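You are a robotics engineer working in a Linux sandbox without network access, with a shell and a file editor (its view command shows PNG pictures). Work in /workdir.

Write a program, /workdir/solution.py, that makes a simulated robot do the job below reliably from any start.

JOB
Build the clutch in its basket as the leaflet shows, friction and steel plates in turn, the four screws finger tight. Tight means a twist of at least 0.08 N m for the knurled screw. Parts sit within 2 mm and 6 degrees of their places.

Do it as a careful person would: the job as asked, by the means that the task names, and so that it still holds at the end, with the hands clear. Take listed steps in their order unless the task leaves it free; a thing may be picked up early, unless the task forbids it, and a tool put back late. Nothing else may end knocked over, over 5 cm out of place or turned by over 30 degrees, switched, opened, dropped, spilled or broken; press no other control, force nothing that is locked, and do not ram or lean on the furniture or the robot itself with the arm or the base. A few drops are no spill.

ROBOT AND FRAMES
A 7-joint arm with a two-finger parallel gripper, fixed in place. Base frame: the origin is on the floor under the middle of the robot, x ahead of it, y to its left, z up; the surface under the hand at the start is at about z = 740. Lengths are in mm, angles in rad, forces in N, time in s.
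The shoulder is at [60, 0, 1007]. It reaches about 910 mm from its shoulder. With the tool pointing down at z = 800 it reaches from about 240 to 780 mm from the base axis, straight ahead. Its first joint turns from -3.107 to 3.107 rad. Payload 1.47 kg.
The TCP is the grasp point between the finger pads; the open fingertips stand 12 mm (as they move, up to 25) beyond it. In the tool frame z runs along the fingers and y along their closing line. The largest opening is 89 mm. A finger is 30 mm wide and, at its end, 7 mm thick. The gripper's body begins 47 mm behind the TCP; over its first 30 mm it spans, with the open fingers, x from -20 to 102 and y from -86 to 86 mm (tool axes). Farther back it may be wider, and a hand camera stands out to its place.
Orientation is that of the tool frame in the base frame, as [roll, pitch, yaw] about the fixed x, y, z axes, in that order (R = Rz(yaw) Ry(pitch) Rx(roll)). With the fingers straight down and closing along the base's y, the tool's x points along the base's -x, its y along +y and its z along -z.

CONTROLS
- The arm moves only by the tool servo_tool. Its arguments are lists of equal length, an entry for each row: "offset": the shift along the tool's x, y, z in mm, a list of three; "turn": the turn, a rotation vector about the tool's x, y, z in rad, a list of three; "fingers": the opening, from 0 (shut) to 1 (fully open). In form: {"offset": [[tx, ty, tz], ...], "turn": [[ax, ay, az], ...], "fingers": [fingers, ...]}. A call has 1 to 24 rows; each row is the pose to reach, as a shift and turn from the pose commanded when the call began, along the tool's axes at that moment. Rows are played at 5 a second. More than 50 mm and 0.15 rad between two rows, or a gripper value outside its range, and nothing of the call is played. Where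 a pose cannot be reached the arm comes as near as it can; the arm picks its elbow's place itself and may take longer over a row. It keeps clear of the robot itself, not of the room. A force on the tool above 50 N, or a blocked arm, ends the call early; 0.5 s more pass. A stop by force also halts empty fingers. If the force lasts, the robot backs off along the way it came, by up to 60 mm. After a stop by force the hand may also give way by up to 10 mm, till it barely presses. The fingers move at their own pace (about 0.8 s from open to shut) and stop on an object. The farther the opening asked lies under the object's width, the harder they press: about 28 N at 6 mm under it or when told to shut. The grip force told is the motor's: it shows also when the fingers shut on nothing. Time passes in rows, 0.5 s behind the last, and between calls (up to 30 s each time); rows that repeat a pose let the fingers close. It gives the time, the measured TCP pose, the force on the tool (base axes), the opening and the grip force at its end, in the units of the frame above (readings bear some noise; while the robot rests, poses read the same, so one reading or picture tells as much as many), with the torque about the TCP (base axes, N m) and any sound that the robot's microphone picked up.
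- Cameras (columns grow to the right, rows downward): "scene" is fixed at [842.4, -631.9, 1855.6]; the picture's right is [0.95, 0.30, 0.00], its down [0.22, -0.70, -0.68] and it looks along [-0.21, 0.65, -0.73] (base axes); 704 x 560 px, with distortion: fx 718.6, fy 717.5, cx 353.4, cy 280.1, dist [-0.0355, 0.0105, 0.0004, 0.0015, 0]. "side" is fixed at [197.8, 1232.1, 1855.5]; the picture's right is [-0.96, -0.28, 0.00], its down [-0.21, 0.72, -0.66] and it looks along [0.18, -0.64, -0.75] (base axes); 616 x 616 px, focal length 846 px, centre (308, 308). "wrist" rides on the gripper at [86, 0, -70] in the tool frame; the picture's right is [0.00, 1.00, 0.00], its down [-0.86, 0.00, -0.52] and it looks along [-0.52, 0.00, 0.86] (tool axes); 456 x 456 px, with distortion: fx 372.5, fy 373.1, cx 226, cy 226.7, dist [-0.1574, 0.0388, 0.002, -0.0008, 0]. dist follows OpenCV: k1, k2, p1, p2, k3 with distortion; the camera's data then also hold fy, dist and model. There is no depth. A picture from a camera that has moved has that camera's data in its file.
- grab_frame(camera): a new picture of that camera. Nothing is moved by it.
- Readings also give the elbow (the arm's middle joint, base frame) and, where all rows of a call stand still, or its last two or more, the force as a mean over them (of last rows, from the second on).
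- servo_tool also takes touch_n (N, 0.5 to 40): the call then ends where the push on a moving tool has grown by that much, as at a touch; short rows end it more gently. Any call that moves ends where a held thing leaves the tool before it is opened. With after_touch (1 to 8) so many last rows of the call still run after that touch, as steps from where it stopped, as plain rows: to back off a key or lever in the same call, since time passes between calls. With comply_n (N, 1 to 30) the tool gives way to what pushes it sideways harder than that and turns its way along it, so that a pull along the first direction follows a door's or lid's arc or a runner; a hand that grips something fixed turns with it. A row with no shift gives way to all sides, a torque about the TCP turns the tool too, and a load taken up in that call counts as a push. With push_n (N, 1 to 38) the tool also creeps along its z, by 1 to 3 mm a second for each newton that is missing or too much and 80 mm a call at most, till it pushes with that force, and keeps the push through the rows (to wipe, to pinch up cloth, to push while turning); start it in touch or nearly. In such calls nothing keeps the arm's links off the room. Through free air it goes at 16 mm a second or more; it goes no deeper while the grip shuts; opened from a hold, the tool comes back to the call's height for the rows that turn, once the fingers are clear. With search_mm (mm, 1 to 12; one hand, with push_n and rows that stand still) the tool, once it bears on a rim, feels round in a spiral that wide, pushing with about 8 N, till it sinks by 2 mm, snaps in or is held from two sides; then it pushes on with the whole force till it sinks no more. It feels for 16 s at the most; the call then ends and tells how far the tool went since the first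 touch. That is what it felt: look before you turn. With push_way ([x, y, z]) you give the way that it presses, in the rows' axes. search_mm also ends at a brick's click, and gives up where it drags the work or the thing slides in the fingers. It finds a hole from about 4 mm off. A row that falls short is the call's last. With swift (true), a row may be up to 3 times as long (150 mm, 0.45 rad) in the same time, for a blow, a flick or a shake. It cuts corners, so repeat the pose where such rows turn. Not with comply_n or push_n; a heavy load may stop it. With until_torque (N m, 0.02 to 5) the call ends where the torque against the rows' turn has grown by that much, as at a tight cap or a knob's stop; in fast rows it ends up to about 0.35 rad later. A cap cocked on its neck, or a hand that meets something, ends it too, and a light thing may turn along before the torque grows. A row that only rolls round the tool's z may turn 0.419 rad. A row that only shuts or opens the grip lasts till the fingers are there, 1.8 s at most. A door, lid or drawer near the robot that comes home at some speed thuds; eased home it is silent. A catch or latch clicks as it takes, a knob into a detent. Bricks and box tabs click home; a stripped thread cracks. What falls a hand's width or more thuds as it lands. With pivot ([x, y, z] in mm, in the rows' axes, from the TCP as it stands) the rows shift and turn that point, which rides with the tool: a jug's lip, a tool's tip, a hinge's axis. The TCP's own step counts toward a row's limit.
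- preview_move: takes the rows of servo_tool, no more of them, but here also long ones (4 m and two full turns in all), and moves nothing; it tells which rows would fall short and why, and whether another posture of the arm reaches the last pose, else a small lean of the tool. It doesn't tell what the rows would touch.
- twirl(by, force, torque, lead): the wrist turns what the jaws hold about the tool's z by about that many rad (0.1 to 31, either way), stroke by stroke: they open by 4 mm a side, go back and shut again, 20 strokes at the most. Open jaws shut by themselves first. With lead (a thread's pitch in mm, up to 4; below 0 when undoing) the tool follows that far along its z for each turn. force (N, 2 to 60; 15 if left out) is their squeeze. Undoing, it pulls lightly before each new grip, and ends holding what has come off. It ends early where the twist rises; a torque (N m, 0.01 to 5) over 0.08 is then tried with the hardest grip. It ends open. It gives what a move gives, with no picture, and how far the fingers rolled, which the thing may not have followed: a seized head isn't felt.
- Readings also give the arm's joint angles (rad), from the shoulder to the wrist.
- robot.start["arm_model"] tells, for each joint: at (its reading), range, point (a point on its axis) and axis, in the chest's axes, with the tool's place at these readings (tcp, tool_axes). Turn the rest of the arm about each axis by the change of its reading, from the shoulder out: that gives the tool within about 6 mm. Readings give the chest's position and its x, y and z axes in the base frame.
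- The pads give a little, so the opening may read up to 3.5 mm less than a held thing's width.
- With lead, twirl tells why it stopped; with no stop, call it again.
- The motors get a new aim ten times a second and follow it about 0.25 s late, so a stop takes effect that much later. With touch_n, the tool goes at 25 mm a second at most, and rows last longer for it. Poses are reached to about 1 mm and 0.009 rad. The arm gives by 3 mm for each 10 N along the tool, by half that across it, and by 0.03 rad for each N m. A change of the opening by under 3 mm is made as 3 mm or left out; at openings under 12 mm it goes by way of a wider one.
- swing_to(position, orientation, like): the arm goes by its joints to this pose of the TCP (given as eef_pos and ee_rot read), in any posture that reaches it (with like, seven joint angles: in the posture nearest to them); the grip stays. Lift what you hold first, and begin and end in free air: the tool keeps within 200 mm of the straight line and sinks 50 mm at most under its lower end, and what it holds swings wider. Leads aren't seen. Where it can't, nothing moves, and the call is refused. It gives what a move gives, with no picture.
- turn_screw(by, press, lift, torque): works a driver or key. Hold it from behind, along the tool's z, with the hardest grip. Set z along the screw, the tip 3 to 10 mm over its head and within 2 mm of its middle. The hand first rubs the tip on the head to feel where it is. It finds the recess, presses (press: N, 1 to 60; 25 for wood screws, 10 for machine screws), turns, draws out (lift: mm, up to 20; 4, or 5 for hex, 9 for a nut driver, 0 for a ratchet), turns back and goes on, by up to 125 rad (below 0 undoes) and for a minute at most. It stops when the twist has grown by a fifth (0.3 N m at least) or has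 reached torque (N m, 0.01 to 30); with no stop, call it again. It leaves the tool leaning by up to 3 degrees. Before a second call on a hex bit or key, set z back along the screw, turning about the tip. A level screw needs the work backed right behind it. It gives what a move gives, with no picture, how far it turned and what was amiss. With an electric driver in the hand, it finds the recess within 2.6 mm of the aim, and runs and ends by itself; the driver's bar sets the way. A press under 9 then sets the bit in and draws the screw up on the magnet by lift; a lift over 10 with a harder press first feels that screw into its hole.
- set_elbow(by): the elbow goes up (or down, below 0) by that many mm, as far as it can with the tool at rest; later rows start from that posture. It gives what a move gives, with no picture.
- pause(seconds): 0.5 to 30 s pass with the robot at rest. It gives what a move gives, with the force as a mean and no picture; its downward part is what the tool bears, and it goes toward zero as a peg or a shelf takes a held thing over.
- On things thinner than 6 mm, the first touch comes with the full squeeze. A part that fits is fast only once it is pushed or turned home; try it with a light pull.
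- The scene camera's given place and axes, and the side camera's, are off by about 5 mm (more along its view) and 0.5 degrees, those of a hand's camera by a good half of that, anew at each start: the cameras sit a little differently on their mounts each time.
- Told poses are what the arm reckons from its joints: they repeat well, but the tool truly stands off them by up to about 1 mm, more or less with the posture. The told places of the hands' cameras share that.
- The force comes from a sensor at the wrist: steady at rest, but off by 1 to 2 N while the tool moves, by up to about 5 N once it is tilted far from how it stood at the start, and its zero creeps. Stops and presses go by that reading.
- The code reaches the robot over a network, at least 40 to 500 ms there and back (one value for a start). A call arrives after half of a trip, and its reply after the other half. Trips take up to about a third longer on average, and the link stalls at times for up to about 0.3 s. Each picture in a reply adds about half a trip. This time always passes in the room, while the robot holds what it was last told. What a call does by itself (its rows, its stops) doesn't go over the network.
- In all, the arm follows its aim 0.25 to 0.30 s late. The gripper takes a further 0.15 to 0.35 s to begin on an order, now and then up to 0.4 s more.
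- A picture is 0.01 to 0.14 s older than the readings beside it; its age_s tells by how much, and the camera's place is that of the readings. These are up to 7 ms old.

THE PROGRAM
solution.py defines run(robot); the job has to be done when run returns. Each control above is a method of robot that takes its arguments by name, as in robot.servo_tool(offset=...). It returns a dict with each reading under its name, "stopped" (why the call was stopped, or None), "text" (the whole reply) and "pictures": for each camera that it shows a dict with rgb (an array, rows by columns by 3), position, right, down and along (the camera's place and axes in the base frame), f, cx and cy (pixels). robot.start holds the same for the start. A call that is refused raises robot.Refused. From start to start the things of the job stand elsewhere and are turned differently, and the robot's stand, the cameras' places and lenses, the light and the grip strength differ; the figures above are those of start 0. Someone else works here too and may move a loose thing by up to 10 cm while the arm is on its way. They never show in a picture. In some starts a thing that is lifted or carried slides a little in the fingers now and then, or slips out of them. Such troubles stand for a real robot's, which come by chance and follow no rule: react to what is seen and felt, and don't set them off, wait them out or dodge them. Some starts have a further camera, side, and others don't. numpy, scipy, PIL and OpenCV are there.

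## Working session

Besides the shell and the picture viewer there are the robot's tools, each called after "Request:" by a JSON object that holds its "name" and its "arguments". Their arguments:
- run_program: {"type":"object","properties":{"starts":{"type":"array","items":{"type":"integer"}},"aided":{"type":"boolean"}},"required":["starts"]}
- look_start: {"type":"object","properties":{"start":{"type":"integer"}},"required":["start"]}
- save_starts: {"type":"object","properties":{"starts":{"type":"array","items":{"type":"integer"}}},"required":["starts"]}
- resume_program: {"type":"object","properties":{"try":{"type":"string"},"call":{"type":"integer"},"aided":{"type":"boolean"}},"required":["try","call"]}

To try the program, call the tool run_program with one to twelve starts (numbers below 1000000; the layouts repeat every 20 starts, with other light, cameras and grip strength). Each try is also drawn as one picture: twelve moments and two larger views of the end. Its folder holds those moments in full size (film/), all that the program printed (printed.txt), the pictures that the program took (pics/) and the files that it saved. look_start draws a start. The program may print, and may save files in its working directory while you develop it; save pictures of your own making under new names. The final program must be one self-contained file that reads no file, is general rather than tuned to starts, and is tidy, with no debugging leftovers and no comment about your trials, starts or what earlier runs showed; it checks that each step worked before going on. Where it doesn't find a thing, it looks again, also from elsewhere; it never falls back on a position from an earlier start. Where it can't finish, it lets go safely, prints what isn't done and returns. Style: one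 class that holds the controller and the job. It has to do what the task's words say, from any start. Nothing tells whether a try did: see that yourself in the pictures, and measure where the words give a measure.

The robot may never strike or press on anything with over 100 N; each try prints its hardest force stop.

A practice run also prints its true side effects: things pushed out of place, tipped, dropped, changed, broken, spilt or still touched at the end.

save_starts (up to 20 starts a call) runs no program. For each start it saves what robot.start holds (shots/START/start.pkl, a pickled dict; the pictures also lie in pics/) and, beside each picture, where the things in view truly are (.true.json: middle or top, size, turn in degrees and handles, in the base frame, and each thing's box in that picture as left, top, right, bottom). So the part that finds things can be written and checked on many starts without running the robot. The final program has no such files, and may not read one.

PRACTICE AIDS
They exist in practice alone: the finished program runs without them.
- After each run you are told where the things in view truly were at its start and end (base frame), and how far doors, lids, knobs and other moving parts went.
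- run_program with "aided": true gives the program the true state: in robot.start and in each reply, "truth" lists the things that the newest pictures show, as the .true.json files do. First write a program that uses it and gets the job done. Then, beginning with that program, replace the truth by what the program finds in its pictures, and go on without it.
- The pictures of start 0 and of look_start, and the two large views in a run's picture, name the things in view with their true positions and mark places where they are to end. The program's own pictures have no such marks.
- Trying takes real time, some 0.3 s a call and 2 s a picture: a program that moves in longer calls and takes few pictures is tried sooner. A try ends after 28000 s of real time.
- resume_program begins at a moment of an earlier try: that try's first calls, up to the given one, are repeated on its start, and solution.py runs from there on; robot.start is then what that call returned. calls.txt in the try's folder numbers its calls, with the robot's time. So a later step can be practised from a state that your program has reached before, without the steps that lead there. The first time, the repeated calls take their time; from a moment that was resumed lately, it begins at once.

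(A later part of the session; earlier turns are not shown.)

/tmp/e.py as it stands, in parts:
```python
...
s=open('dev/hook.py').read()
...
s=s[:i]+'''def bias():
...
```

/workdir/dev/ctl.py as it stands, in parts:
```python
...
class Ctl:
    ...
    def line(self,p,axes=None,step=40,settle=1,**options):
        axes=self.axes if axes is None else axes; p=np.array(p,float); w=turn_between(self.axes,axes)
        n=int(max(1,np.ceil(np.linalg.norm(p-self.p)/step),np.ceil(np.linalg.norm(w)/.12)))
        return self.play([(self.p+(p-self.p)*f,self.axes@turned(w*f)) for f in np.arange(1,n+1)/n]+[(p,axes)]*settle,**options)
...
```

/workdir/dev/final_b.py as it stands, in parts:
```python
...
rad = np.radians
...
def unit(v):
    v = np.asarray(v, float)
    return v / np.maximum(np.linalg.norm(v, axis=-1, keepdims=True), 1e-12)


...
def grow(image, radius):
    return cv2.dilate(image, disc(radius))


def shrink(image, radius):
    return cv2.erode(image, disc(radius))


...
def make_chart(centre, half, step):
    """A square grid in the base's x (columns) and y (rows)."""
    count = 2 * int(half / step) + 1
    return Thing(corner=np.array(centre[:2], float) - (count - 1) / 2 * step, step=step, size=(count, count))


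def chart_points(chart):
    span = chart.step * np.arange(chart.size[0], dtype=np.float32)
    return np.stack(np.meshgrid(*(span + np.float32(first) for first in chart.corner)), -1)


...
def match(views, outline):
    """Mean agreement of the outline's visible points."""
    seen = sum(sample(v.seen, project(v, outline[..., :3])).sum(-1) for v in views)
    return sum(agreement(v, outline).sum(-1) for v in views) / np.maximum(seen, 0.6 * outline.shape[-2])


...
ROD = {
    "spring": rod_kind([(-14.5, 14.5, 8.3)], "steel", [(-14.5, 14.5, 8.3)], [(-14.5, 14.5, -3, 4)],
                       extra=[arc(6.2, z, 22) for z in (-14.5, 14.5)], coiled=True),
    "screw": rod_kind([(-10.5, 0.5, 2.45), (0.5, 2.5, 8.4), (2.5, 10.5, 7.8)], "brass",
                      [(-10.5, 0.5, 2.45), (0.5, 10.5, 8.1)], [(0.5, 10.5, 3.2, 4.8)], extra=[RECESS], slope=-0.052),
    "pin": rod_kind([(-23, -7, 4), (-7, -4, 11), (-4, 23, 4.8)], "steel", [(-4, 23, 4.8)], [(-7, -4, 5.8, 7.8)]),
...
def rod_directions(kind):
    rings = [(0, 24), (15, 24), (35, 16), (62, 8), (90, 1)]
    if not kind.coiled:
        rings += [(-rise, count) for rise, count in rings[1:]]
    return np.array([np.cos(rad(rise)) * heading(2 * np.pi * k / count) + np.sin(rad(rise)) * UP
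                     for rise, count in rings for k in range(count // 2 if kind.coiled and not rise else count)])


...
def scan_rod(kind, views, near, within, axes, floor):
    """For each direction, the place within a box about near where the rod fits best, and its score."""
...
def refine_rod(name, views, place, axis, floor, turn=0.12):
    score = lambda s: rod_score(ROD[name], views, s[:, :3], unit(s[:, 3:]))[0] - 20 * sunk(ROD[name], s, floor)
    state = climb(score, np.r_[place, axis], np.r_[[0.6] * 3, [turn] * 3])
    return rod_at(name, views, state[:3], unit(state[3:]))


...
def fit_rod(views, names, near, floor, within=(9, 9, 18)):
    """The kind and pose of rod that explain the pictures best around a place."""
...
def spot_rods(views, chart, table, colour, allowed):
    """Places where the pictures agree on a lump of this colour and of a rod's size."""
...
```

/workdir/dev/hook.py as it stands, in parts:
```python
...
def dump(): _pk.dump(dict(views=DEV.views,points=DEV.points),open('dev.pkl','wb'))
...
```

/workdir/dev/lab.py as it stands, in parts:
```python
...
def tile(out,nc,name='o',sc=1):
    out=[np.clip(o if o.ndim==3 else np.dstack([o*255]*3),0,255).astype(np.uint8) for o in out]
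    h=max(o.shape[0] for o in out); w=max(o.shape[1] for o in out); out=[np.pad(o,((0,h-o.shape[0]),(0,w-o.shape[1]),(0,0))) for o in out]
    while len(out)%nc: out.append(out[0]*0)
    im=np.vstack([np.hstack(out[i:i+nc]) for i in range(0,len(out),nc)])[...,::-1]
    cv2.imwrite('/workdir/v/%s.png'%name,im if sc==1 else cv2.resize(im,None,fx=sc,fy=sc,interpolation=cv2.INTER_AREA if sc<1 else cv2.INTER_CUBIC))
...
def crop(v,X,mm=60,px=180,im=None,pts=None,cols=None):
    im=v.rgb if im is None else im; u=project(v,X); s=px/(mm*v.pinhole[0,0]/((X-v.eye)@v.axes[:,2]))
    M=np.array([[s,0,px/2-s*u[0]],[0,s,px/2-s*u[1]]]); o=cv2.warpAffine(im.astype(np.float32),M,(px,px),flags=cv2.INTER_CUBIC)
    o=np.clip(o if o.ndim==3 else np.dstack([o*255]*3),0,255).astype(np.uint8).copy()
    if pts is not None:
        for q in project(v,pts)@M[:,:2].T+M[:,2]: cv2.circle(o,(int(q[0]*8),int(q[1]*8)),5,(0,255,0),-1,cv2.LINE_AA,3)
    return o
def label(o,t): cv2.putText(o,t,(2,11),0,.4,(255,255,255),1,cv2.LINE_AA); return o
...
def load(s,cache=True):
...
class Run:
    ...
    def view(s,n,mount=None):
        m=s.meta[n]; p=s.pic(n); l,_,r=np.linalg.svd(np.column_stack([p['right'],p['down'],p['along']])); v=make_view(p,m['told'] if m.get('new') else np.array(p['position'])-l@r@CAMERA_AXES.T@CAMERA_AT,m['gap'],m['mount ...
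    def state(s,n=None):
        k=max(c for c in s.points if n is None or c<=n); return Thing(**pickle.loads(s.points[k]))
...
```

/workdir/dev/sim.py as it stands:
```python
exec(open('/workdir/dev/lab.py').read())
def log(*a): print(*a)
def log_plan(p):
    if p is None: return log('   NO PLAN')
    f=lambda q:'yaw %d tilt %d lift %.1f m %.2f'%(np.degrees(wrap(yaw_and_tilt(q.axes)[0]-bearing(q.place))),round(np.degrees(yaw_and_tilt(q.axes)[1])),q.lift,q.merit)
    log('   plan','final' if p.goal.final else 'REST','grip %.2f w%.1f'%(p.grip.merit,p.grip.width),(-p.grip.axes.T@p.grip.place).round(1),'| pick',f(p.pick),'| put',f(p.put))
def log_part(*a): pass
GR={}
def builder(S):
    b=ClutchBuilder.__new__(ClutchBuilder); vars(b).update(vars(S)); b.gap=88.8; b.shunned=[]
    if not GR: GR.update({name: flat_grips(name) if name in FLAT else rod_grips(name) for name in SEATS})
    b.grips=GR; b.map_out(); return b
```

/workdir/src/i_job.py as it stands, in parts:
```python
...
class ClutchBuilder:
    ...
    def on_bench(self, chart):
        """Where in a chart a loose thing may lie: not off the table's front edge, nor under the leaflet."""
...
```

View /workdir/v/o.png

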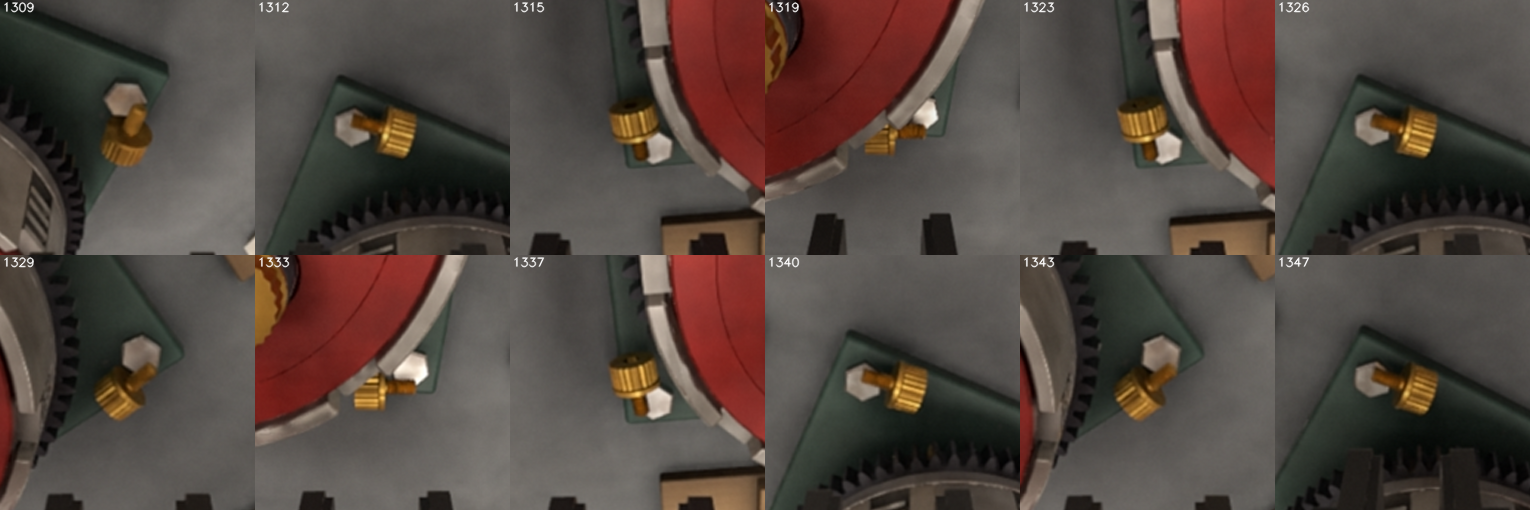

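```bash
cd /workdir; cat > /tmp/t.py <<'EOF'
exec(open('/workdir/dev/sim.py').read())
R=Run('043_start83'); X=np.array([473.2,249.2,748.]); a=[];b=[]
for end in (1405,1453,1790):
    ns=[n for n in sorted(R.meta) if n<=end][-3:]; vs=[R.view(n) for n in ns]
    for v in vs: a.append(label(crop(v,X,56,170),str(v.n))); b.append(crop(v,X,56,170,im=v.maps['brass']/255))
    r=refine_rod('screw',vs,X,unit([-0.6,0.8,-0.05]),740); print(end,r.place,r.axes[:,2],round(r.score,1),round(r.match,2), 'grey',R.meta[ns[0]]['grey'])
    for near in ([481,254.8,748.6],X):
        f=fit_rod(vs,['screw'],np.array(near),740); print('    ',f.place,f.axes[:,2],round(f.score,1),round(f.match,2))
tile(a+b,9)
EOF
python3 /tmp/t.py; grep -E "^1405|^1417" runs/043_start83/log.txt | cut -c1-100; awk '$1>=1405 && $1<=1417 || /lumps/' runs/043_start83/log.txt | grep lumps | sed -n 2p | grep -o "('b'[^)]*)" | tr '\n' ' '
```

```text
1405 [474.53 249.55 747.78] [-0.52  0.85 -0.02] 19.9 0.07 grey [130. 125. 118.]
     [479.67 254.63 748.14] [-0.65  0.76 -0.05] 91.5 0.3
     [479.66 254.65 748.01] [-0.65  0.76  0.03] 104.6 0.34
1453 [473.09 249.12 748.49] [-0.61  0.79 -0.03] 170.6 0.54 grey [130. 125. 118.]
     [473.11 249.13 748.5 ] [-0.61  0.79 -0.05] 167.4 0.53
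     [469.88 253.48 751.37] [ 0.04 -0.24 -0.97] 137.1 0.36
1790 [473.11 248.95 748.09] [-0.59  0.8  -0.04] 171.3 0.52 grey [130. 125. 118.]
     [472.88 249.39 748.4 ] [-0.59  0.81  0.03] 170.2 0.52
     [472.87 249.41 748.3 ] [-0.59  0.81  0.03] 170.4 0.52
1405 fit screw [479.7 254.6 748.3] [-0.66  0.75 -0.05] 0.3 
1405 look about [481.06 254.76 748.58]
1417   flat [] 
('b', 492, 31, 781, 0.76) ('b', 257, 262, 781, 0.75) ('b', 285, 237, 781, 0.59) ('b', 470, 252, 747, 0.51) ('b', 474, 47, 781, 0.44) ('b', 301, 219, 781, 0.42) ('b', 429, 92, 781, 0.38) ('b', 636, 410, 755, 0.31) 
```

View /workdir/v/o.png

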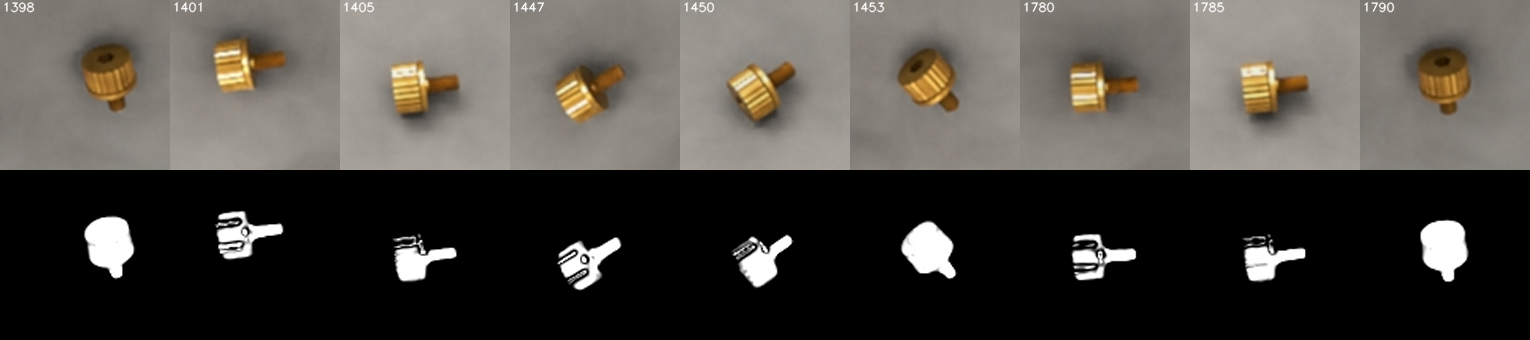

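```bash
cd /workdir; nproc; cat > dev/fitmiss.py <<'EOF'
import os; os.environ['OMP_NUM_THREADS']='1'; os.environ['OPENBLAS_NUM_THREADS']='1'
exec(open('/workdir/dev/sim.py').read())
import re,multiprocessing as mp
cv2.setNumThreads(1); NAME=sys.argv[1]
def job(d):
    R=Run(d.split('/')[-1]); res=[]; g=np.random.default_rng(1)
    for l in open(d+'/log.txt'):
        m=re.match(r' *(\d+) fit %s \[([^\]]*)\] \[([^\]]*)\] (\S+)'%NAME,l)
        if not m or float(m[4])<0.33: continue
        n=int(m[1]); p=np.array(m[2].split(),float); vs=[R.view(k) for k in [k for k in sorted(R.meta) if k<=n][-3:]]; kind=ROD[NAME]
        out=[]
        for close in (0,1):
            if close:
                for v in vs: v.maps['brass']=shrink(grow(v.maps['brass'],3),3)
            near=p+g.normal(size=3)*1.5; axes=rod_directions(kind); places,scores=scan_rod(kind,vs,near,(9,9,18),axes,740); fits=[]
            for _ in range(8):
                b=scores.argmax(); f=refine_rod(NAME,vs,places[b],axes[b],740); fits.append((f.score,f.match,*f.axes[:,2])); scores[axes@axes[b]>np.cos(rad(25))]=-np.inf
            out.append(fits)
        res.append((d[-2:],n,np.array(out)))
    return res
if __name__=='__main__':
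    with mp.Pool(4) as P: A=sum(P.map(job,sorted(glob.glob('/workdir/runs/043_*')),1),[])
    pickle.dump(A,open('/tmp/fitmiss_%s.pkl'%NAME,'wb')); S=np.array([a[2] for a in A]); print(len(A),'groups')
    for c in (0,1):
        best=S[:,c,:,0].max(1); print('close',c,'misses by tries',[int((S[:,c,:k,0].max(1)<best-8).sum()) for k in range(1,9)],'match pct',np.percentile(S[np.arange(len(S)),c,S[:,c,:,0].argmax(1),1],[2,10,50]))
EOF
time python3 dev/fitmiss.py screw
```

```text
2
125 groups
close 0 misses by tries [11, 7, 3, 2, 0, 0, 0, 0] match pct [0.54 0.57 0.71]
close 1 misses by tries [15, 9, 7, 5, 1, 0, 0, 0] match pct [0.57 0.59 0.72]
real	4m41.631s
user	9m14.036s
sys	0m0.634s
```

```bash
cd /workdir; sed -i 's/for close in (0,1):/for close in (0,):/; s/for c in (0,1):/for c in (0,):/; s/mp.Pool(4)/mp.Pool(2)/' dev/fitmiss.py; python3 dev/fitmiss.py spring; python3 dev/fitmiss.py pin; python3 - <<'EOF'
import pickle,numpy as np
np.set_printoptions(precision=2,suppress=True)
for name in ('screw','spring','pin'):
    for s,n,S in pickle.load(open('/tmp/fitmiss_%s.pkl'%name,'rb')):
        S=S[0]; a,b=S[:3,0].argmax(),S[:6,0].argmax()
        if a!=b and abs(S[a,2:]@S[b,2:])<0.95: print(name,s,n,S[a],S[b])
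EOF
grep -h -A12 "NOT SEATED" runs/043_start83/log.txt | cut -c1-130 | head -12
```

```text
83 groups
close 0 misses by tries [0, 0, 0, 0, 0, 0, 0, 0] match pct [0.68 0.71 0.79]
20 groups
close 0 misses by tries [0, 0, 0, 0, 0, 0, 0, 0] match pct [0.71 0.74 0.79]
screw 83 139 [186.39   0.48   0.    -0.02  -1.  ] [201.2    0.63   0.77  -0.64  -0.05]
screw 83 1329 [182.7    0.48   0.24  -0.16  -0.96] [195.     0.62   0.78  -0.63  -0.  ]
screw 83 1453 [136.04   0.36   0.05  -0.46  -0.88] [169.66   0.54  -0.6    0.8   -0.  ]
 811    NOT SEATED [ 0.16 -0.17 -0.04] 0.38 1.0
 811 == spring 15 clock 1290 real 1486
 820 fit spring [560.2 362.6 830.3] [0. 0. 1.] 0.84 
 820    plan final grip 0.00 w16.6 [-0.  0. 28.] | pick yaw -20 tilt 0 lift 0.0 m 0.99 | put yaw -35 tilt 0 lift 1.6 m 0.83
 824    last look [ 0.17 -0.06  0.  ] 0.78
 833    picked 0.2 17.1 16.6 [0.6, -0.6, 0.7] 22.6 
 838    hold [-0.76  0.14 -0.67] [-0.  0. -0.] 0.61 17.1
 838    reg [ 0.03  0.18 -0.24] -0.04 0.74
 844    put -0.3 [-0.12 -0.28 -0.33] [0.8, -0.4, 0.8] 
 853    reg [-0.3   0.1  -0.01] -0.1 0.77
 853    reg [-0.51 -0.22  0.08] -0.09 0.76
 853    inspect [ 0.53  0.18 -0.96] 0.82 1.0
```

```bash
cd /workdir; cat > /tmp/t.py <<'EOF'
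exec(open('/workdir/dev/sim.py').read())
import itertools
def log(*a): pass
for s in (83,90,81,84,88,89):
    R=Run('043_start%d'%s)
    for who,g in itertools.groupby(sorted(R.meta),key=lambda n:R.meta[n]['who'][0] if R.meta[n]['who'][0]!='look_down' else [w for w in R.meta[n]['who'] if w in('survey','look_about','find_basket')][0]):
        g=list(g)
        if who not in('survey','look_about'): continue
        b=builder(R.state(max(g[-1],min(R.points)))); vs=[R.view(n) for n in g]; chart=make_chart(b.basket.place,600,1.25)
        allowed=b.on_bench(chart)&(np.linalg.norm(chart_points(chart)-b.basket.place[:2],axis=2)>64); line=[]
        for c in (0,2):
            if c:
                for v in vs: v.maps['brass']=shrink(grow(v.maps['brass'],c),c)
            L=spot_rods(vs,chart,b.table,'brass',allowed)
            line.append(' '.join('%d,%d,%d:%.2f'%(*l.place[:2],l.place[2]-b.table,l.match) for l in L[:6]))
        print(s,who,g[0],'\n   ',line[0],'\n   ',line[1])
EOF
python3 /tmp/t.py
```

```text
83 survey 31 
    544,95,7:0.98 645,229,23:0.98 599,444,23:0.81 573,128,7:0.78 121,427,7:0.58 226,339,41:0.56 
    645,229,23:0.99 544,95,7:0.98 599,444,23:0.83 573,128,7:0.82 121,427,7:0.58 489,460,15:0.57
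83 look_about 1408 
    500,23,41:0.76 258,260,41:0.75 240,278,23:0.65 516,4,23:0.62 284,238,41:0.59 481,39,41:0.57 
    500,23,41:0.76 258,260,41:0.75 240,278,23:0.65 516,4,23:0.62 470,252,7:0.59 284,238,41:0.59
83 survey 1502 
    470,252,7:0.68 
    470,252,7:0.74
83 survey 1574 
    83,439,7:0.92 254,274,31:0.91 63,469,41:0.89 -6,533,23:0.86 431,92,41:0.85 25,494,41:0.83 
    83,439,7:0.92 254,274,31:0.91 63,469,41:0.89 -6,533,23:0.86 431,92,41:0.85 25,494,41:0.83
83 survey 1750 
    470,252,7:0.71 236,320,23:0.58 128,429,23:0.57 -6,555,7:0.51 298,252,7:0.49 106,440,7:0.45 
    470,252,7:0.76 236,320,23:0.58 128,429,23:0.57 -6,555,7:0.51 298,252,7:0.49 106,440,7:0.45
90 survey 31 
    627,318,7:0.98 331,95,23:0.91 488,153,23:0.89 377,64,7:0.87 391,435,15:0.54 -113,535,31:0.53 
    627,318,7:0.99 488,153,23:0.94 331,95,23:0.91 377,65,7:0.87 391,435,15:0.56 -113,535,31:0.53
90 look_about 1296 
    313,54,41:1.00 357,32,7:0.89 553,-185,41:0.75 155,213,41:0.75 135,233,41:0.75 381,-12,41:0.75 
    313,54,41:1.00 357,32,7:0.89 553,-185,41:0.75 155,213,41:0.75 135,233,41:0.75 381,-12,41:0.75
81 survey 32 
    688,274,7:0.99 482,174,7:0.97 596,337,7:0.97 783,217,7:0.97 -42,465,31:0.59 457,341,15:0.59 
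    688,274,7:1.00 482,174,7:0.99 596,337,7:0.97 783,217,7:0.97 462,337,15:0.60 -42,465,31:0.59
81 look_about 837 
    781,219,15:0.99 688,274,7:0.97 612,321,7:0.85 478,169,7:0.38 498,185,41:0.31 
    781,219,15:0.99 688,274,7:0.99 612,321,7:0.86 478,169,7:0.43 498,185,41:0.36
84 survey 33 
    350,208,7:1.00 700,464,7:0.98 553,13,7:0.83 556,318,15:0.69 193,363,23:0.67 385,164,7:0.65 
    350,208,7:1.00 700,464,7:0.98 553,13,7:0.84 556,318,15:0.70 193,363,23:0.67 385,164,7:0.65
84 look_about 629 
    701,464,7:0.98 556,318,15:0.82 703,441,41:0.41 
    701,464,7:0.98 556,318,15:0.88 703,441,41:0.41
84 look_about 666 
    700,464,7:0.98 557,318,23:0.85 
    700,464,7:0.98 557,318,23:0.86
88 survey 33 
    672,420,7:0.99 615,269,7:0.98 519,297,7:0.98 562,0,15:0.83 129,424,15:0.57 497,470,15:0.57 
    615,269,7:1.00 672,420,7:0.99 519,297,7:0.99 562,0,15:0.84 497,470,15:0.57 129,424,15:0.57
89 survey 34 
    600,372,7:0.97 737,259,7:0.95 617,419,7:0.94 438,-22,7:0.71 319,93,15:0.68 19,388,7:0.66 
    600,372,7:0.97 737,259,7:0.95 617,419,7:0.94 438,-22,7:0.71 319,93,15:0.68 19,388,7:0.66
```

```bash
cd /workdir && ls && grep -n "range(3)" src/g_rods.py && grep -n "NUDGES" src/i_job.py && wc -l src/*.py solution.py && cat dev/ed.py
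```

```text
dev
pics
runs
shots
solution.py
src
src_v0
src_v1
src_v2
src_v3
src_v4
src_v5
src_v6
start0
v
202:        for _ in range(3):
16:NUDGES = (0.5, 1.8, -0.8)
590:        for nudge in NUDGES:
605:            if there or nudge == NUDGES[-1] and (inside or not final):
    77 src/a_head.py
    57 src/b_arm.py
   121 src/c_view.py
   151 src/d_edges.py
    92 src/e_parts.py
   130 src/f_bench.py
   300 src/g_rods.py
   257 src/h_plan.py
   814 src/i_job.py
  1968 solution.py
  3967 total

def sub(f,a,b,n=1):
    s=open('/workdir/src/'+f).read(); assert s.count(a)>=1,(f,a); assert n==0 or s.count(a)==n,(f,a,s.count(a)); open('/workdir/src/'+f,'w').write(s.replace(a,b))
def between(f,a,b,new):
    s=open('/workdir/src/'+f).read(); i=s.index(a); j=s.index(b,i) if b else len(s); open('/workdir/src/'+f,'w').write(s[:i]+new+s[j:])
J='i_job.py'
```

```bash
cd /workdir && sed -n 180,240p src/g_rods.py && sed -n 1,420p src/i_job.py
```

```text
        shown = sum(agreement(view, np.concatenate([wire + side * across, along], -1)) for side in (1.1, -1.1)) / 2
        total = total + (weight * shown).sum(1) / weight.sum(1)
    return total / len(views)


def refine_coil(views, rod, floor):
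    """A spring seen from the side gives its slope away only by its wire."""
    level = unit(rod.axes[:, 2] * [1, 1, 0])
    score = lambda states: coil_match(views, states) - 0.05 * sunk(ROD["spring"], states, floor)
    states = np.array([climb(score, np.r_[rod.place, unit(level + rise * UP), turn],
                             np.array([0.5, 0.5, 0.7, 0.04, 0.04, 0.1, 0.5]), 7, 36)
                       for rise in (-0.3, 0, 0.3, rod.axes[2, 2]) for turn in np.arange(4) * np.pi / 2])
    best = states[score(states).argmax()]
    return rod_at("spring", views, best[:3], unit(best[3:6]))


def fit_rod(views, names, near, floor, within=(9, 9, 18)):
    """The kind and pose of rod that explain the pictures best around a place."""
    fits = []
    for name in names:
        axes = rod_directions(ROD[name])
        places, scores = scan_rod(ROD[name], views, near, within, axes, floor)
        for _ in range(3):
            best = scores.argmax()
            fits.append(refine_rod(name, views, places[best], axes[best], floor))
            scores[axes @ axes[best] > np.cos(rad(25))] = -np.inf
    rod = max(fits, key=lambda fit: fit.score)
    if ROD[rod.name].coiled and abs(rod.axes[2, 2]) < 0.8:
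        rod = refine_coil(views, rod, floor)
    if rod.name == "screw" and rod.axes[2, 2] < -0.85:
        head_up = refine_rod("screw", views, rod.place + 5 * (rod.axes[:, 2] - UP), UP, floor, turn=0)
        if match(views, moved(RECESS, head_up.place)) > 0.62:
            rod = refine_rod("screw", views, head_up.place, UP, floor)
    axis, slope = rod.axes[:, 2], ROD[rod.name].slope
    if abs(axis[2]) > np.cos(rad(7)):
        return refine_rod(rod.name, views, rod.place, UP * np.sign(axis[2]), floor, turn=0)
    if abs(axis[2] - slope) < 0.08:
        return rod_at(rod.name, views, rod.place, unit(unit(axis * [1, 1, 0]) + slope * UP))
    return rod


def beside(view, solids):
    """1 in the pixels that these solids leave free."""
    mask = np.zeros((SIDE, SIDE), np.uint8)
    for points in solids:
        cv2.fillConvexPoly(mask, cv2.convexHull(project(view, points).round().clip(-2000, 2000).astype(np.int32)), 1)
    return 1 - grow(mask, 3)


def blank_out(view, solids):
    """A copy of a view in which these solids have lost their colour."""
    kept = beside(view, solids)
    return Thing(**{**vars(view), "maps": {colour: view.maps[colour] * kept for colour in ("steel", "brass")}})


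def mask_out(view, solids):
    """A copy of a view in which these solids hide what lies behind them."""
    kept = beside(view, solids)
    return Thing(**{**vars(view), "seen": view.seen * kept, "field": view.field * kept[..., None]})




# ---------------------------------------------------------------- the job

TABLE = 740.0
ORDER = (["washer", "hub"] + ["friction plate", "steel plate"] * 3
         + ["friction plate", "pin", "bearing", "pressure plate"] + ["spring"] * 4 + ["screw"] * 4)
# The height of each part's seat above the table, how far above it the part may be let go,
# and how well its edges and its colour have to show there.
SEATS = {"washer": (45, 14, 0.55, 0.3), "hub": (48, 8, 0.5, 0.4), "friction plate": (52, 27, 0.36, 0.12),
         "steel plate": (52, 27, 0.33, 0.6), "pin": (72, 9, 0.45, 0), "bearing": (68, 22, 0.42, 0.5),
         "pressure plate": (57, 12, 0.55, 0.5), "spring": (74, 17, 0.57, 0), "screw": (95, 0.1, 0.6, 0)}
PLATES = ("friction plate", "steel plate")
POST_HEIGHT = 90.0
SCREW_HOME = 89.5
NUDGES = (0.5, 1.8, -0.8)
PITCH = 1.0
TIGHT = 0.14
# The edges by which a rod is known once it is built in.
CROWNS = {"pin": np.vstack([arc(4.8, 23, 20), arc(11, -4, 28)]),
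          "spring": np.vstack([arc(8.3, 14.5, 28), arc(6.2, 14.5, 20)]),
          "screw": np.vstack([arc(7.7, 10.5, 36), RECESS])}


class ClutchBuilder:
    """Finds the parts with the wrist camera and builds them in, one by one, checking each."""

    def __init__(self, robot):
        self.robot, self.arm, self.held = robot, arm_from(robot.start), None
        self.note(robot.start)
        self.opening = self.gap
        self.mount, self.grey, self.table = np.zeros(6), None, TABLE
        self.basket = self.facing = self.leaflet = self.overview = self.terrain = None
        self.blocks, self.loose, self.built, self.shunned, self.surveys, self.tight = [], [], [], [], 0, 0
        self.grips = {name: flat_grips(name) if name in FLAT else rod_grips(name) for name in SEATS}

    # ------------------------------------------------------------ moving

    def note(self, reply):
        """Takes in a reply; tells whether the call ran to its end."""
        self.reply, self.gap = reply, reply["finger_gap"]
        self.place, self.joints = np.array(reply["eef_pos"], float), np.array(reply["joint angles"], float)
        self.axes = Rotation.from_euler("xyz", reply["ee_rot"]).as_matrix()
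        if reply["stopped"] and self.held:
            self.held.stops.append(self.place + self.axes @ self.held.place)
        return not reply["stopped"]

    def play(self, offsets, turns, **options):
        fingers = [float(np.clip(self.opening / FULL_GAP, 0, 1))] * len(offsets)
        return self.note(self.robot.servo_tool(offset=np.asarray(offsets, float).tolist(), fingers=fingers,
                                               turn=np.asarray(turns, float).tolist(), **options))

    def move(self, place, axes=None, step=40, **options):
        """Moves the tool in a straight line."""
        axes = self.axes if axes is None else axes
        offset, turn = self.axes.T @ (place - self.place), turn_between(self.axes, axes)
        count = min(int(max(np.linalg.norm(offset) / step, np.linalg.norm(turn) / 0.12)) + 1, 23)
        shares = np.minimum(np.arange(1, count + 2) / count, 1)[:, None]
        return self.play(shares * offset, shares * turn, **options)

    def align(self, place, axes):
        """Moves to a pose in free air and corrects what the arm missed."""
        for _ in range(3):
            self.move(place, axes)
            if np.linalg.norm((self.place - place) * [1, 1, 0.3]) < 0.35:
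                break

    def grip(self, opening):
        self.opening = opening
        self.play(np.zeros((2, 3)), np.zeros((2, 3)))

    def creep(self, place, axes, step):
        """Moves on until the tool is there or truly touches something."""
        free = self.reply["wrist_force"][2]
        for _ in range(3):
            if self.move(place, axes, step, touch_n=4):
                return True
            if self.place[2] - place[2] < 1 or self.reply["wrist_force"][2] - free > 1.5:
                break
        return False

    def lower(self, place, axes, first):
        """Goes straight down to a pose, with care from first mm above it; tells how far it fell short."""
        if self.place[2] > place[2] + first + 8:
            self.align(np.r_[place[:2], self.place[2]], axes)
            self.creep(place + first * UP, axes, 6)
        if not self.reply["stopped"]:
            self.align(np.r_[place[:2], self.place[2]], axes)
            self.creep(place, axes, 2)
        return self.place[2] - place[2]

    def clearance(self, places, axes):
        """For each pose, the room under the hand and what it holds."""
        hand = hand_points(self.gap)
        points = [hand.close[::9], hand.sparse[::2]] + (part_solids(self.held) if self.held else [])
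        return -sinking(self.terrain.wide, self.terrain.chart, np.vstack(points), np.array(places), np.array(axes))

    def above(self, place, axes, least=0):
        """A place straight above, clear of everything around as far as the arm reaches."""
        lift = max(least, 14 - self.clearance([place], [axes])[0])
        while lift > 25 and posture(self.arm, place + lift * UP, axes) is None:
            lift = max(lift - 8, 25)
        return place + lift * UP

    def rise(self, least=0):
        place = self.above(self.place, self.axes, least)
        if place[2] > self.place[2] + 3:
            self.move(place, step=25)

    def stop_at(self, place, axes):
        joints = posture(self.arm, place, axes)
        return None if joints is None else Thing(place=place, axes=axes, joints=joints)

    def stop_with(self, joints):
        place, axes = forward(self.arm, joints)[:2]
        return Thing(place=place, axes=axes, joints=joints)

    def is_clear(self, start, end):
        poses = [forward(self.arm, start.joints + share * (end.joints - start.joints))[:2]
                 for share in np.linspace(0, 1, 8 + int(14 * abs(end.joints - start.joints).max()))]
        room = self.clearance(*zip(*poses))
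        return room.min() > min(8, room[0] - 1.5, room[-1] - 1.5)

    def stops_over(self, end):
        """Stops above another one that have a clear way to it, the nearest first."""
        inward = heading(bearing(end.place))
        stops = [self.stop_at(end.place - min(back, max(reach(end.place) - 380, 0)) * inward + up * UP, end.axes)
                 for back, up in ((0, 50), (50, 50), (0, 110), (100, 100), (100, 180), (170, 180))]
        stops += [self.stop_with(end.joints - raised * np.eye(7)[1]) for raised in (0.15, 0.3, 0.45)]
        stops = [stop for stop in stops if stop and self.is_clear(end, stop)]
        return sorted(stops, key=lambda stop: np.linalg.norm(stop.place - end.place))

    def route_to(self, goal):
        """The stops of the most direct clear way to a goal; none if there is no such way."""
        here = Thing(place=self.place, axes=self.axes, joints=self.joints)
        if self.is_clear(here, goal):
            return [goal]
        starts, ends = [here] + self.stops_over(here), [goal] + self.stops_over(goal)
        for i, j in sorted(np.ndindex(len(starts), len(ends)), key=sum)[1:]:
            if self.is_clear(starts[i], ends[j]):
                return [starts[i]] * (i > 0) + [ends[j]] * (j > 0) + [goal]
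        return []

    def steer(self, stop):
        """Follows the joints' way to a stop in small steps of the tool."""
        count = int(abs(stop.joints - self.joints).sum() / 0.11) + 1
        steps = [self.stop_with(joints) for joints in np.linspace(self.joints, stop.joints, count + 1)[1:]]
        for rows in np.array_split(steps, count // 18 + 1):
            if not self.play([self.axes.T @ (row.place - self.place) for row in [*rows, rows[-1]]],
                             [turn_between(self.axes, row.axes) for row in [*rows, rows[-1]]]):
                return False
        log('   steered', count, self.place - stop.place, self.joints - stop.joints)  #D
        return self.move(stop.place, stop.axes) and np.linalg.norm(self.place - stop.place) < 5

    def swing(self, stop):
        """Swings by the joints, in halves where the tool would stray far from the straight line."""
        middle = self.stop_with((self.joints + stop.joints) / 2)
        if (np.linalg.norm(middle.place - (self.place + stop.place) / 2) > 110
                or middle.place[2] < min(self.place[2], stop.place[2]) - 25):
            return self.swing(middle) and self.swing(stop)
        try:
            return self.note(self.robot.swing_to(position=stop.place.tolist(), orientation=angles_of(stop.axes),
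                                                 like=stop.joints.tolist()))
        except self.robot.Refused:
            log('REFUSED', self.place, stop.place, self.joints, stop.joints, DEV.why)  #D
            return bool(self.held) and self.steer(stop)

    def travel(self, place, axes):
        """Swings to a pose in free air by a clear way; tells whether it got there."""
        goal = self.stop_at(place, axes)
        if goal is None:
            return False
        self.rise()
        route = self.route_to(goal)
        if not route: log('NO ROUTE', self.place, place)  #D
        return bool(route) and all(self.swing(stop) for stop in route)

    # ------------------------------------------------------------ looking

    def look(self):
        self.note(self.robot.pause(seconds=0.5))
        picture = self.robot.grab_frame(camera="wrist")["pictures"]["wrist"]
        view = make_view(picture, self.place, self.gap, self.mount)
        if self.grey is None:
            self.grey = table_grey(view)
        paint(view, self.grey)
        keep_view(self, view)  #D
        return view

    def told(self, view, place, axes):
        """A tool pose, measured in the newest view, as the arm's own readings have it."""
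        turn = self.axes @ view.tool.T
        return self.place + turn @ (place - view.place), turn @ axes

    def look_down(self, point, height, yaw):
        """A picture straight down from a height above the table, as near over a point as the arm gets."""
        axes = tool_axes(yaw, rad(31.2))
        for inward in range(0, 200, 30):
            place = np.r_[point[:2], self.table + height] - inward * heading(bearing(point)) - axes @ CAMERA_AT
            if posture(self.arm, place, axes) is not None:
                return self.look() if self.travel(place, axes) else None
        return None

    def study(self, point, count, distance=105):
        """Close pictures of a point from several sides, as little hidden as can be."""
        options = []
        for yaw in bearing(point) + rad(np.arange(-150, 151, 30)):
            for tilt in (-0.25, 0, 0.3, 0.6, 0.9, 1.15):
                axes = tool_axes(yaw, tilt)
                places = point - np.array([[distance], [distance + 35], [distance + 80]]) * axes[:, 2]
                for place in places[self.clearance(places, [axes] * 3) > 14][:1]:
                    eye = place + axes @ CAMERA_AT
                    slant = np.arccos(unit(eye - point)[2])
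                    merit = (-2 * hidden_share(self.terrain, point, eye) - np.linalg.norm(eye - point) / 150
                             - 1.5 * max(0.42 - slant, slant - 0.7, 0) - 0.1 * abs(tilt)
                             - 0.08 * abs(wrap(yaw - yaw_and_tilt(self.axes)[0])))
                    options.append(Thing(place=place, axes=axes, sight=unit(eye - point), merit=merit,
                                         yaw=yaw - bearing(point)))
        chosen, views = [], []
        while options and len(chosen) < count + 3:
            spread = lambda option: min([0.7] + [np.linalg.norm(option.sight - other.sight) for other in chosen])
            options.sort(key=lambda option: option.merit + 2.5 * spread(option))
            best = options.pop()
            if posture(self.arm, best.place, best.axes) is not None:
                chosen.append(best)
        chosen[:count] = sorted(chosen[:count], key=lambda option: option.yaw, reverse=bool(self.joints[6] < 0))
        for option in chosen:
            if len(views) < count and self.travel(option.place, option.axes):
                views.append(self.look())
        return views

    def study_basket(self, point, count, distance=105):
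        views = [self.register(view) for view in self.study(np.r_[point[:2], self.table + 85], count, distance)]
        if not views:
            raise RuntimeError("the camera cannot be brought over the basket")
        return views

    def past_held(self, view):
        """A view without what the held part hides."""
        return mask_out(view, [np.vstack(part_solids(self.in_hand(view)))] if self.held else [])

    def register(self, view):
        """Corrects a view's place by the basket and the large parts in it."""
        outlines = [carried(np.vstack([WALL, BASE]), self.basket.place, self.basket.axes)]
        for part in self.built:
            if part.name in ("hub", "pressure plate"):
                outlines.append(carried(POST_TOPS if part.name == "hub" else FLAT[part.name].outline,
                                        part.place, part.axes))
        outline, centre = np.vstack(outlines), self.basket.place + 76 * UP
        shown = self.past_held(view)
        sight = rays(view, project(view, centre) + best_shift(shown, outline, 9))
        fits = [fit_outline([shown], moved(outline, -centre), first, np.eye(3), lean=1e4, height=0.5, spin=50,
                            stages=(4, 2, 1.5))
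                for first in (centre, view.eye + np.linalg.norm(centre - view.eye) * sight)]
        fit = max(fits, key=lambda fit: fit.match - 0.01 * np.linalg.norm(fit.place - centre))
        log('   reg', fit.place - centre, round(np.degrees(turn_between(np.eye(3), fit.axes)[2]), 2), round(fit.match, 2))  #D
        if fit.match > 0.2:
            view.place, view.tool = centre + fit.axes.T @ (view.place - fit.place), fit.axes.T @ view.tool
            set_mount(view, self.mount)
        return view

    # ------------------------------------------------------------ the bench

    def map_out(self, without=None):
        """Draws up what stands on the table."""
        wall = Thing(place=(self.basket.place + 170 * heading(self.facing))[:2], yaw=self.facing)
        solids = basket_solids(self.basket) + leaflet_solids(self.leaflet or wall, self.table)
        solids += sum(map(block_solids, self.blocks), [])
        solids += sum((part_solids(part) for part in self.loose + self.built if part is not without), [])
        self.terrain = make_terrain(self.basket.place, self.table, solids)

    def find_basket(self):
        """Finds the basket from high up, then measures it and the camera's mount from close by."""
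        scene = self.robot.start["pictures"]["scene"]
        eye, along = np.array(scene["position"]), np.array(scene["along"])
        middle = eye + along * (TABLE - eye[2]) / along[2]
        self.terrain = make_terrain(middle, TABLE + 85, [])
        for yaw in bearing(middle) + np.array([0, 0.45, -0.45]):
            self.overview = self.look_down(SHOULDER + (reach(middle) + 40) * heading(yaw), 550, yaw)
            for place in spot_basket(self.overview, TABLE) if self.overview else []:
                views = []
                for side, distance, tilt in ((0, 120, 0.6), (-1.75, 100, 0), (0, 130, 0), (1.75, 100, 0)):
                    for more in (0, 0.25, 0.5):
                        axes = tool_axes(bearing(place) + side * (1 - more), tilt + more)
                        if self.travel(place + 50 * UP - (distance + 40 * more) * axes[:, 2], axes):
                            views.append(self.look())
                            break
                if len(views) < 3:
                    continue
                pose, mount, quality = calibrate(views + [self.overview], place)
                log('basket', pose, mount, round(quality, 2))  #D
                if quality > 0.6:
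                    self.basket, self.mount, self.table = Thing(place=pose[:3], axes=about_z(pose[3])), mount, pose[2]
                    self.facing = bearing(pose) + wrap(pose[3] - bearing(pose), np.pi / 2)
                    return self.map_out()
        raise RuntimeError("the basket was not found")

    def feel_height(self):
        """Touches the top of the shaft, so that the heights in pictures agree with the fingertips."""
        axes = tool_axes(bearing(self.basket.place), 0)
        place = self.basket.place + (65 + tip_length(3)) * UP
        if self.travel(place + 50 * UP, axes):
            self.grip(3)
            place, axes = self.told(self.look(), place, axes)
            self.lower(place - 4 * UP, axes, 12)
            self.move(self.place - UP)
            error = self.place[2] - place[2]
            log('touch', round(error, 2), self.reply['wrist_force'])  #D
            if abs(error) < 3:
                self.mount[2] -= error
                self.table = self.basket.place[2] = self.table + error
            self.rise(45)
            self.grip(FULL_GAP)

    def on_bench(self, chart):
        """Where in a chart a loose thing may lie: not off the table's front edge, nor under the leaflet."""
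        points, ahead = chart_points(chart), heading(self.facing)[:2]
        corners = [posed([slab(*block.half, 0)], block)[0][:, :2] @ ahead for block in self.blocks]
        front = np.min(corners) if corners else self.basket.place[:2] @ ahead - 300
        allowed = (points @ ahead > front - 50) & (np.linalg.norm(points - SHOULDER[:2], axis=2) < 920)
        if self.leaflet:
            offsets = (points - self.leaflet.place) @ about_z(self.leaflet.yaw)[:2, :2]
            allowed &= (offsets[..., 0] < 0) | (abs(offsets[..., 1]) > 215)
        return allowed

    def missing(self, *names):
        return sum(ORDER.count(name) - sum(part.name == name for part in self.built + self.loose) for name in names)

    def survey(self):
        """Looks over the whole bench, each time from other places than before."""
        rows, turn = [((-150, 50), 0), ((-230, -60, 110), 0.4), ((-200, -20, 150), -0.4)][self.surveys % 3]
        across = np.arange(-360, 361, 180) if self.surveys % 3 == 0 else np.arange(-450, 451, 180)
        self.surveys += 1
        views = [self.look_down(self.basket.place + about_z(self.facing) @ [depth, side * (-1) ** (row + 1), 0],
                                360, self.facing + turn) for row, depth in enumerate(rows) for side in across]
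        views = [view for view in views if view]
        self.blocks = max(find_blocks(views, self.basket.place, self.facing), self.blocks, key=len)
        self.leaflet = self.leaflet or find_leaflet(views + [self.overview], self.basket.place, self.facing)
        log('survey', len(views), len(self.blocks), self.leaflet)  #D
        self.search(views, make_chart(self.basket.place, 600, 1.25))

    def look_about(self, place):
        """Looks for what is missing around a place."""
        log('look about', place)  #D
        views = [self.look_down(place + 70 * heading(self.facing + side), 330, self.facing + wrap(side, np.pi))
                 for side in (-1.2, 0, 1.2, np.pi)]
        views, chart = [view for view in views if view], make_chart(place, 230, 1.25)
        for name in FLAT:
            if views and self.missing(name) > 0:
                found = self.new_ones(find_leaning(views, name, np.r_[place[:2], self.table + 40], (100, 100, 45)))
                self.loose += [part for part in found if self.on_bench(chart)[cell_of(chart, part.place)]][:1]
        self.search(views, chart)

    def search(self, views, chart):
        """Adds to the list of loose parts the missing ones that these pictures show."""
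        if not views:
            return
        allowed = self.on_bench(chart) & (np.linalg.norm(chart_points(chart) - self.basket.place[:2], axis=2) > 64)
        for name, kind in FLAT.items():
            for feet in ([kind.foot], {0, 6, 12, 20} - {kind.foot}):
                if self.missing(name) > 0:
                    found = find_flat(views, name, chart, [self.table + foot for foot in feet], kind.count, allowed)
                    self.loose += self.new_ones(found)[:self.missing(name)]
        washers = sum((part_solids(part) for part in self.loose if part.name == "washer"), [])
        views = [blank_out(view, washers) for view in views]
        lumps = self.new_ones(lump for colour in ("steel", "brass")
                              for lump in spot_rods(views, chart, self.table, colour, allowed))
        log('  flat', [(p.name[:5], round(float(p.match), 2)) for p in self.loose if p.name in FLAT], '\n  lumps', [(p.name[0], *p.place.round().astype(int), round(p.match, 2)) for p in lumps])  #D
        self.loose += [lump for lump in lumps if lump.match > 0.8]
        for lump in lumps:
            self.strike(lump)
            if self.missing(*(name for name, kind in ROD.items() if kind.colour == lump.name)) > 0:
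                self.measure(lump)
        self.map_out()

    def new_ones(self, finds):
        """The finds that are not just parts already known."""
        return [find for find in finds if not any(is_same(find, part) for part in self.loose + self.built)]

    def strike(self, part):
        self.loose = [other for other in self.loose if other is not part]

    def measure(self, rough):
        """Replaces a loose part, or a lump that may be one, by what close pictures show there."""
        self.strike(rough)
        self.map_out()
        if rough.name in FLAT:
            views = self.study(rough.place + FLAT[rough.name].rim[0] * rough.axes[:, 2], 2, 120)
            part = views and self.flat_near(views, rough)
        else:
            names = [name for name, kind in ROD.items() if rough.name in (name, kind.colour)]
            views = self.study(rough.place, 3)
            part = views and fit_rod(views, names, rough.place, self.table)
        if part: log_part(self, 'fit', part)  #D
        if not part or part.match < 0.4:
            return None
        part.failures = rough.failures
        self.loose = [other for other in self.loose if np.linalg.norm(other.place - part.place) > 8] + [part]
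        return part

    def flat_near(self, views, rough):
        """The flat part near a rough one; unless it has lain undisturbed, it may lean."""
        found = find_flat(views, rough.name, make_chart(rough.place, 100, 1.0), [rough.place[2]], 2)
        found = [part for part in found if not any(is_same(part, other) for other in self.loose)]
        if not found or rough.failures or rough.axes[2, 2] < 0.999:
            least = found[0].match + 0.04 if found else 0
            found = [part for part in find_leaning(views, rough.name, rough.place, (18, 18, 18))
                     if part.match > least] + found
        return found and found[0]

    def look_inside(self, name):
        """Looks for a part that lies in or on the basket."""
        views = self.study_basket(self.basket.place, 3, 130)
        chart = make_chart(self.basket.place, 130, 1.0)
        if name in FLAT:
            found = find_flat(views, name, chart, self.table + np.arange(45, 100, 5), 1)
            found = found or find_leaning(views, name, self.basket.place + 70 * UP, (50, 50, 30))
            self.loose += [part for part in found if part.place[2] > self.table + 35][:1]
            log('look inside', [(p.place, p.match) for p in self.loose if p.name == name])  #D
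            return
```

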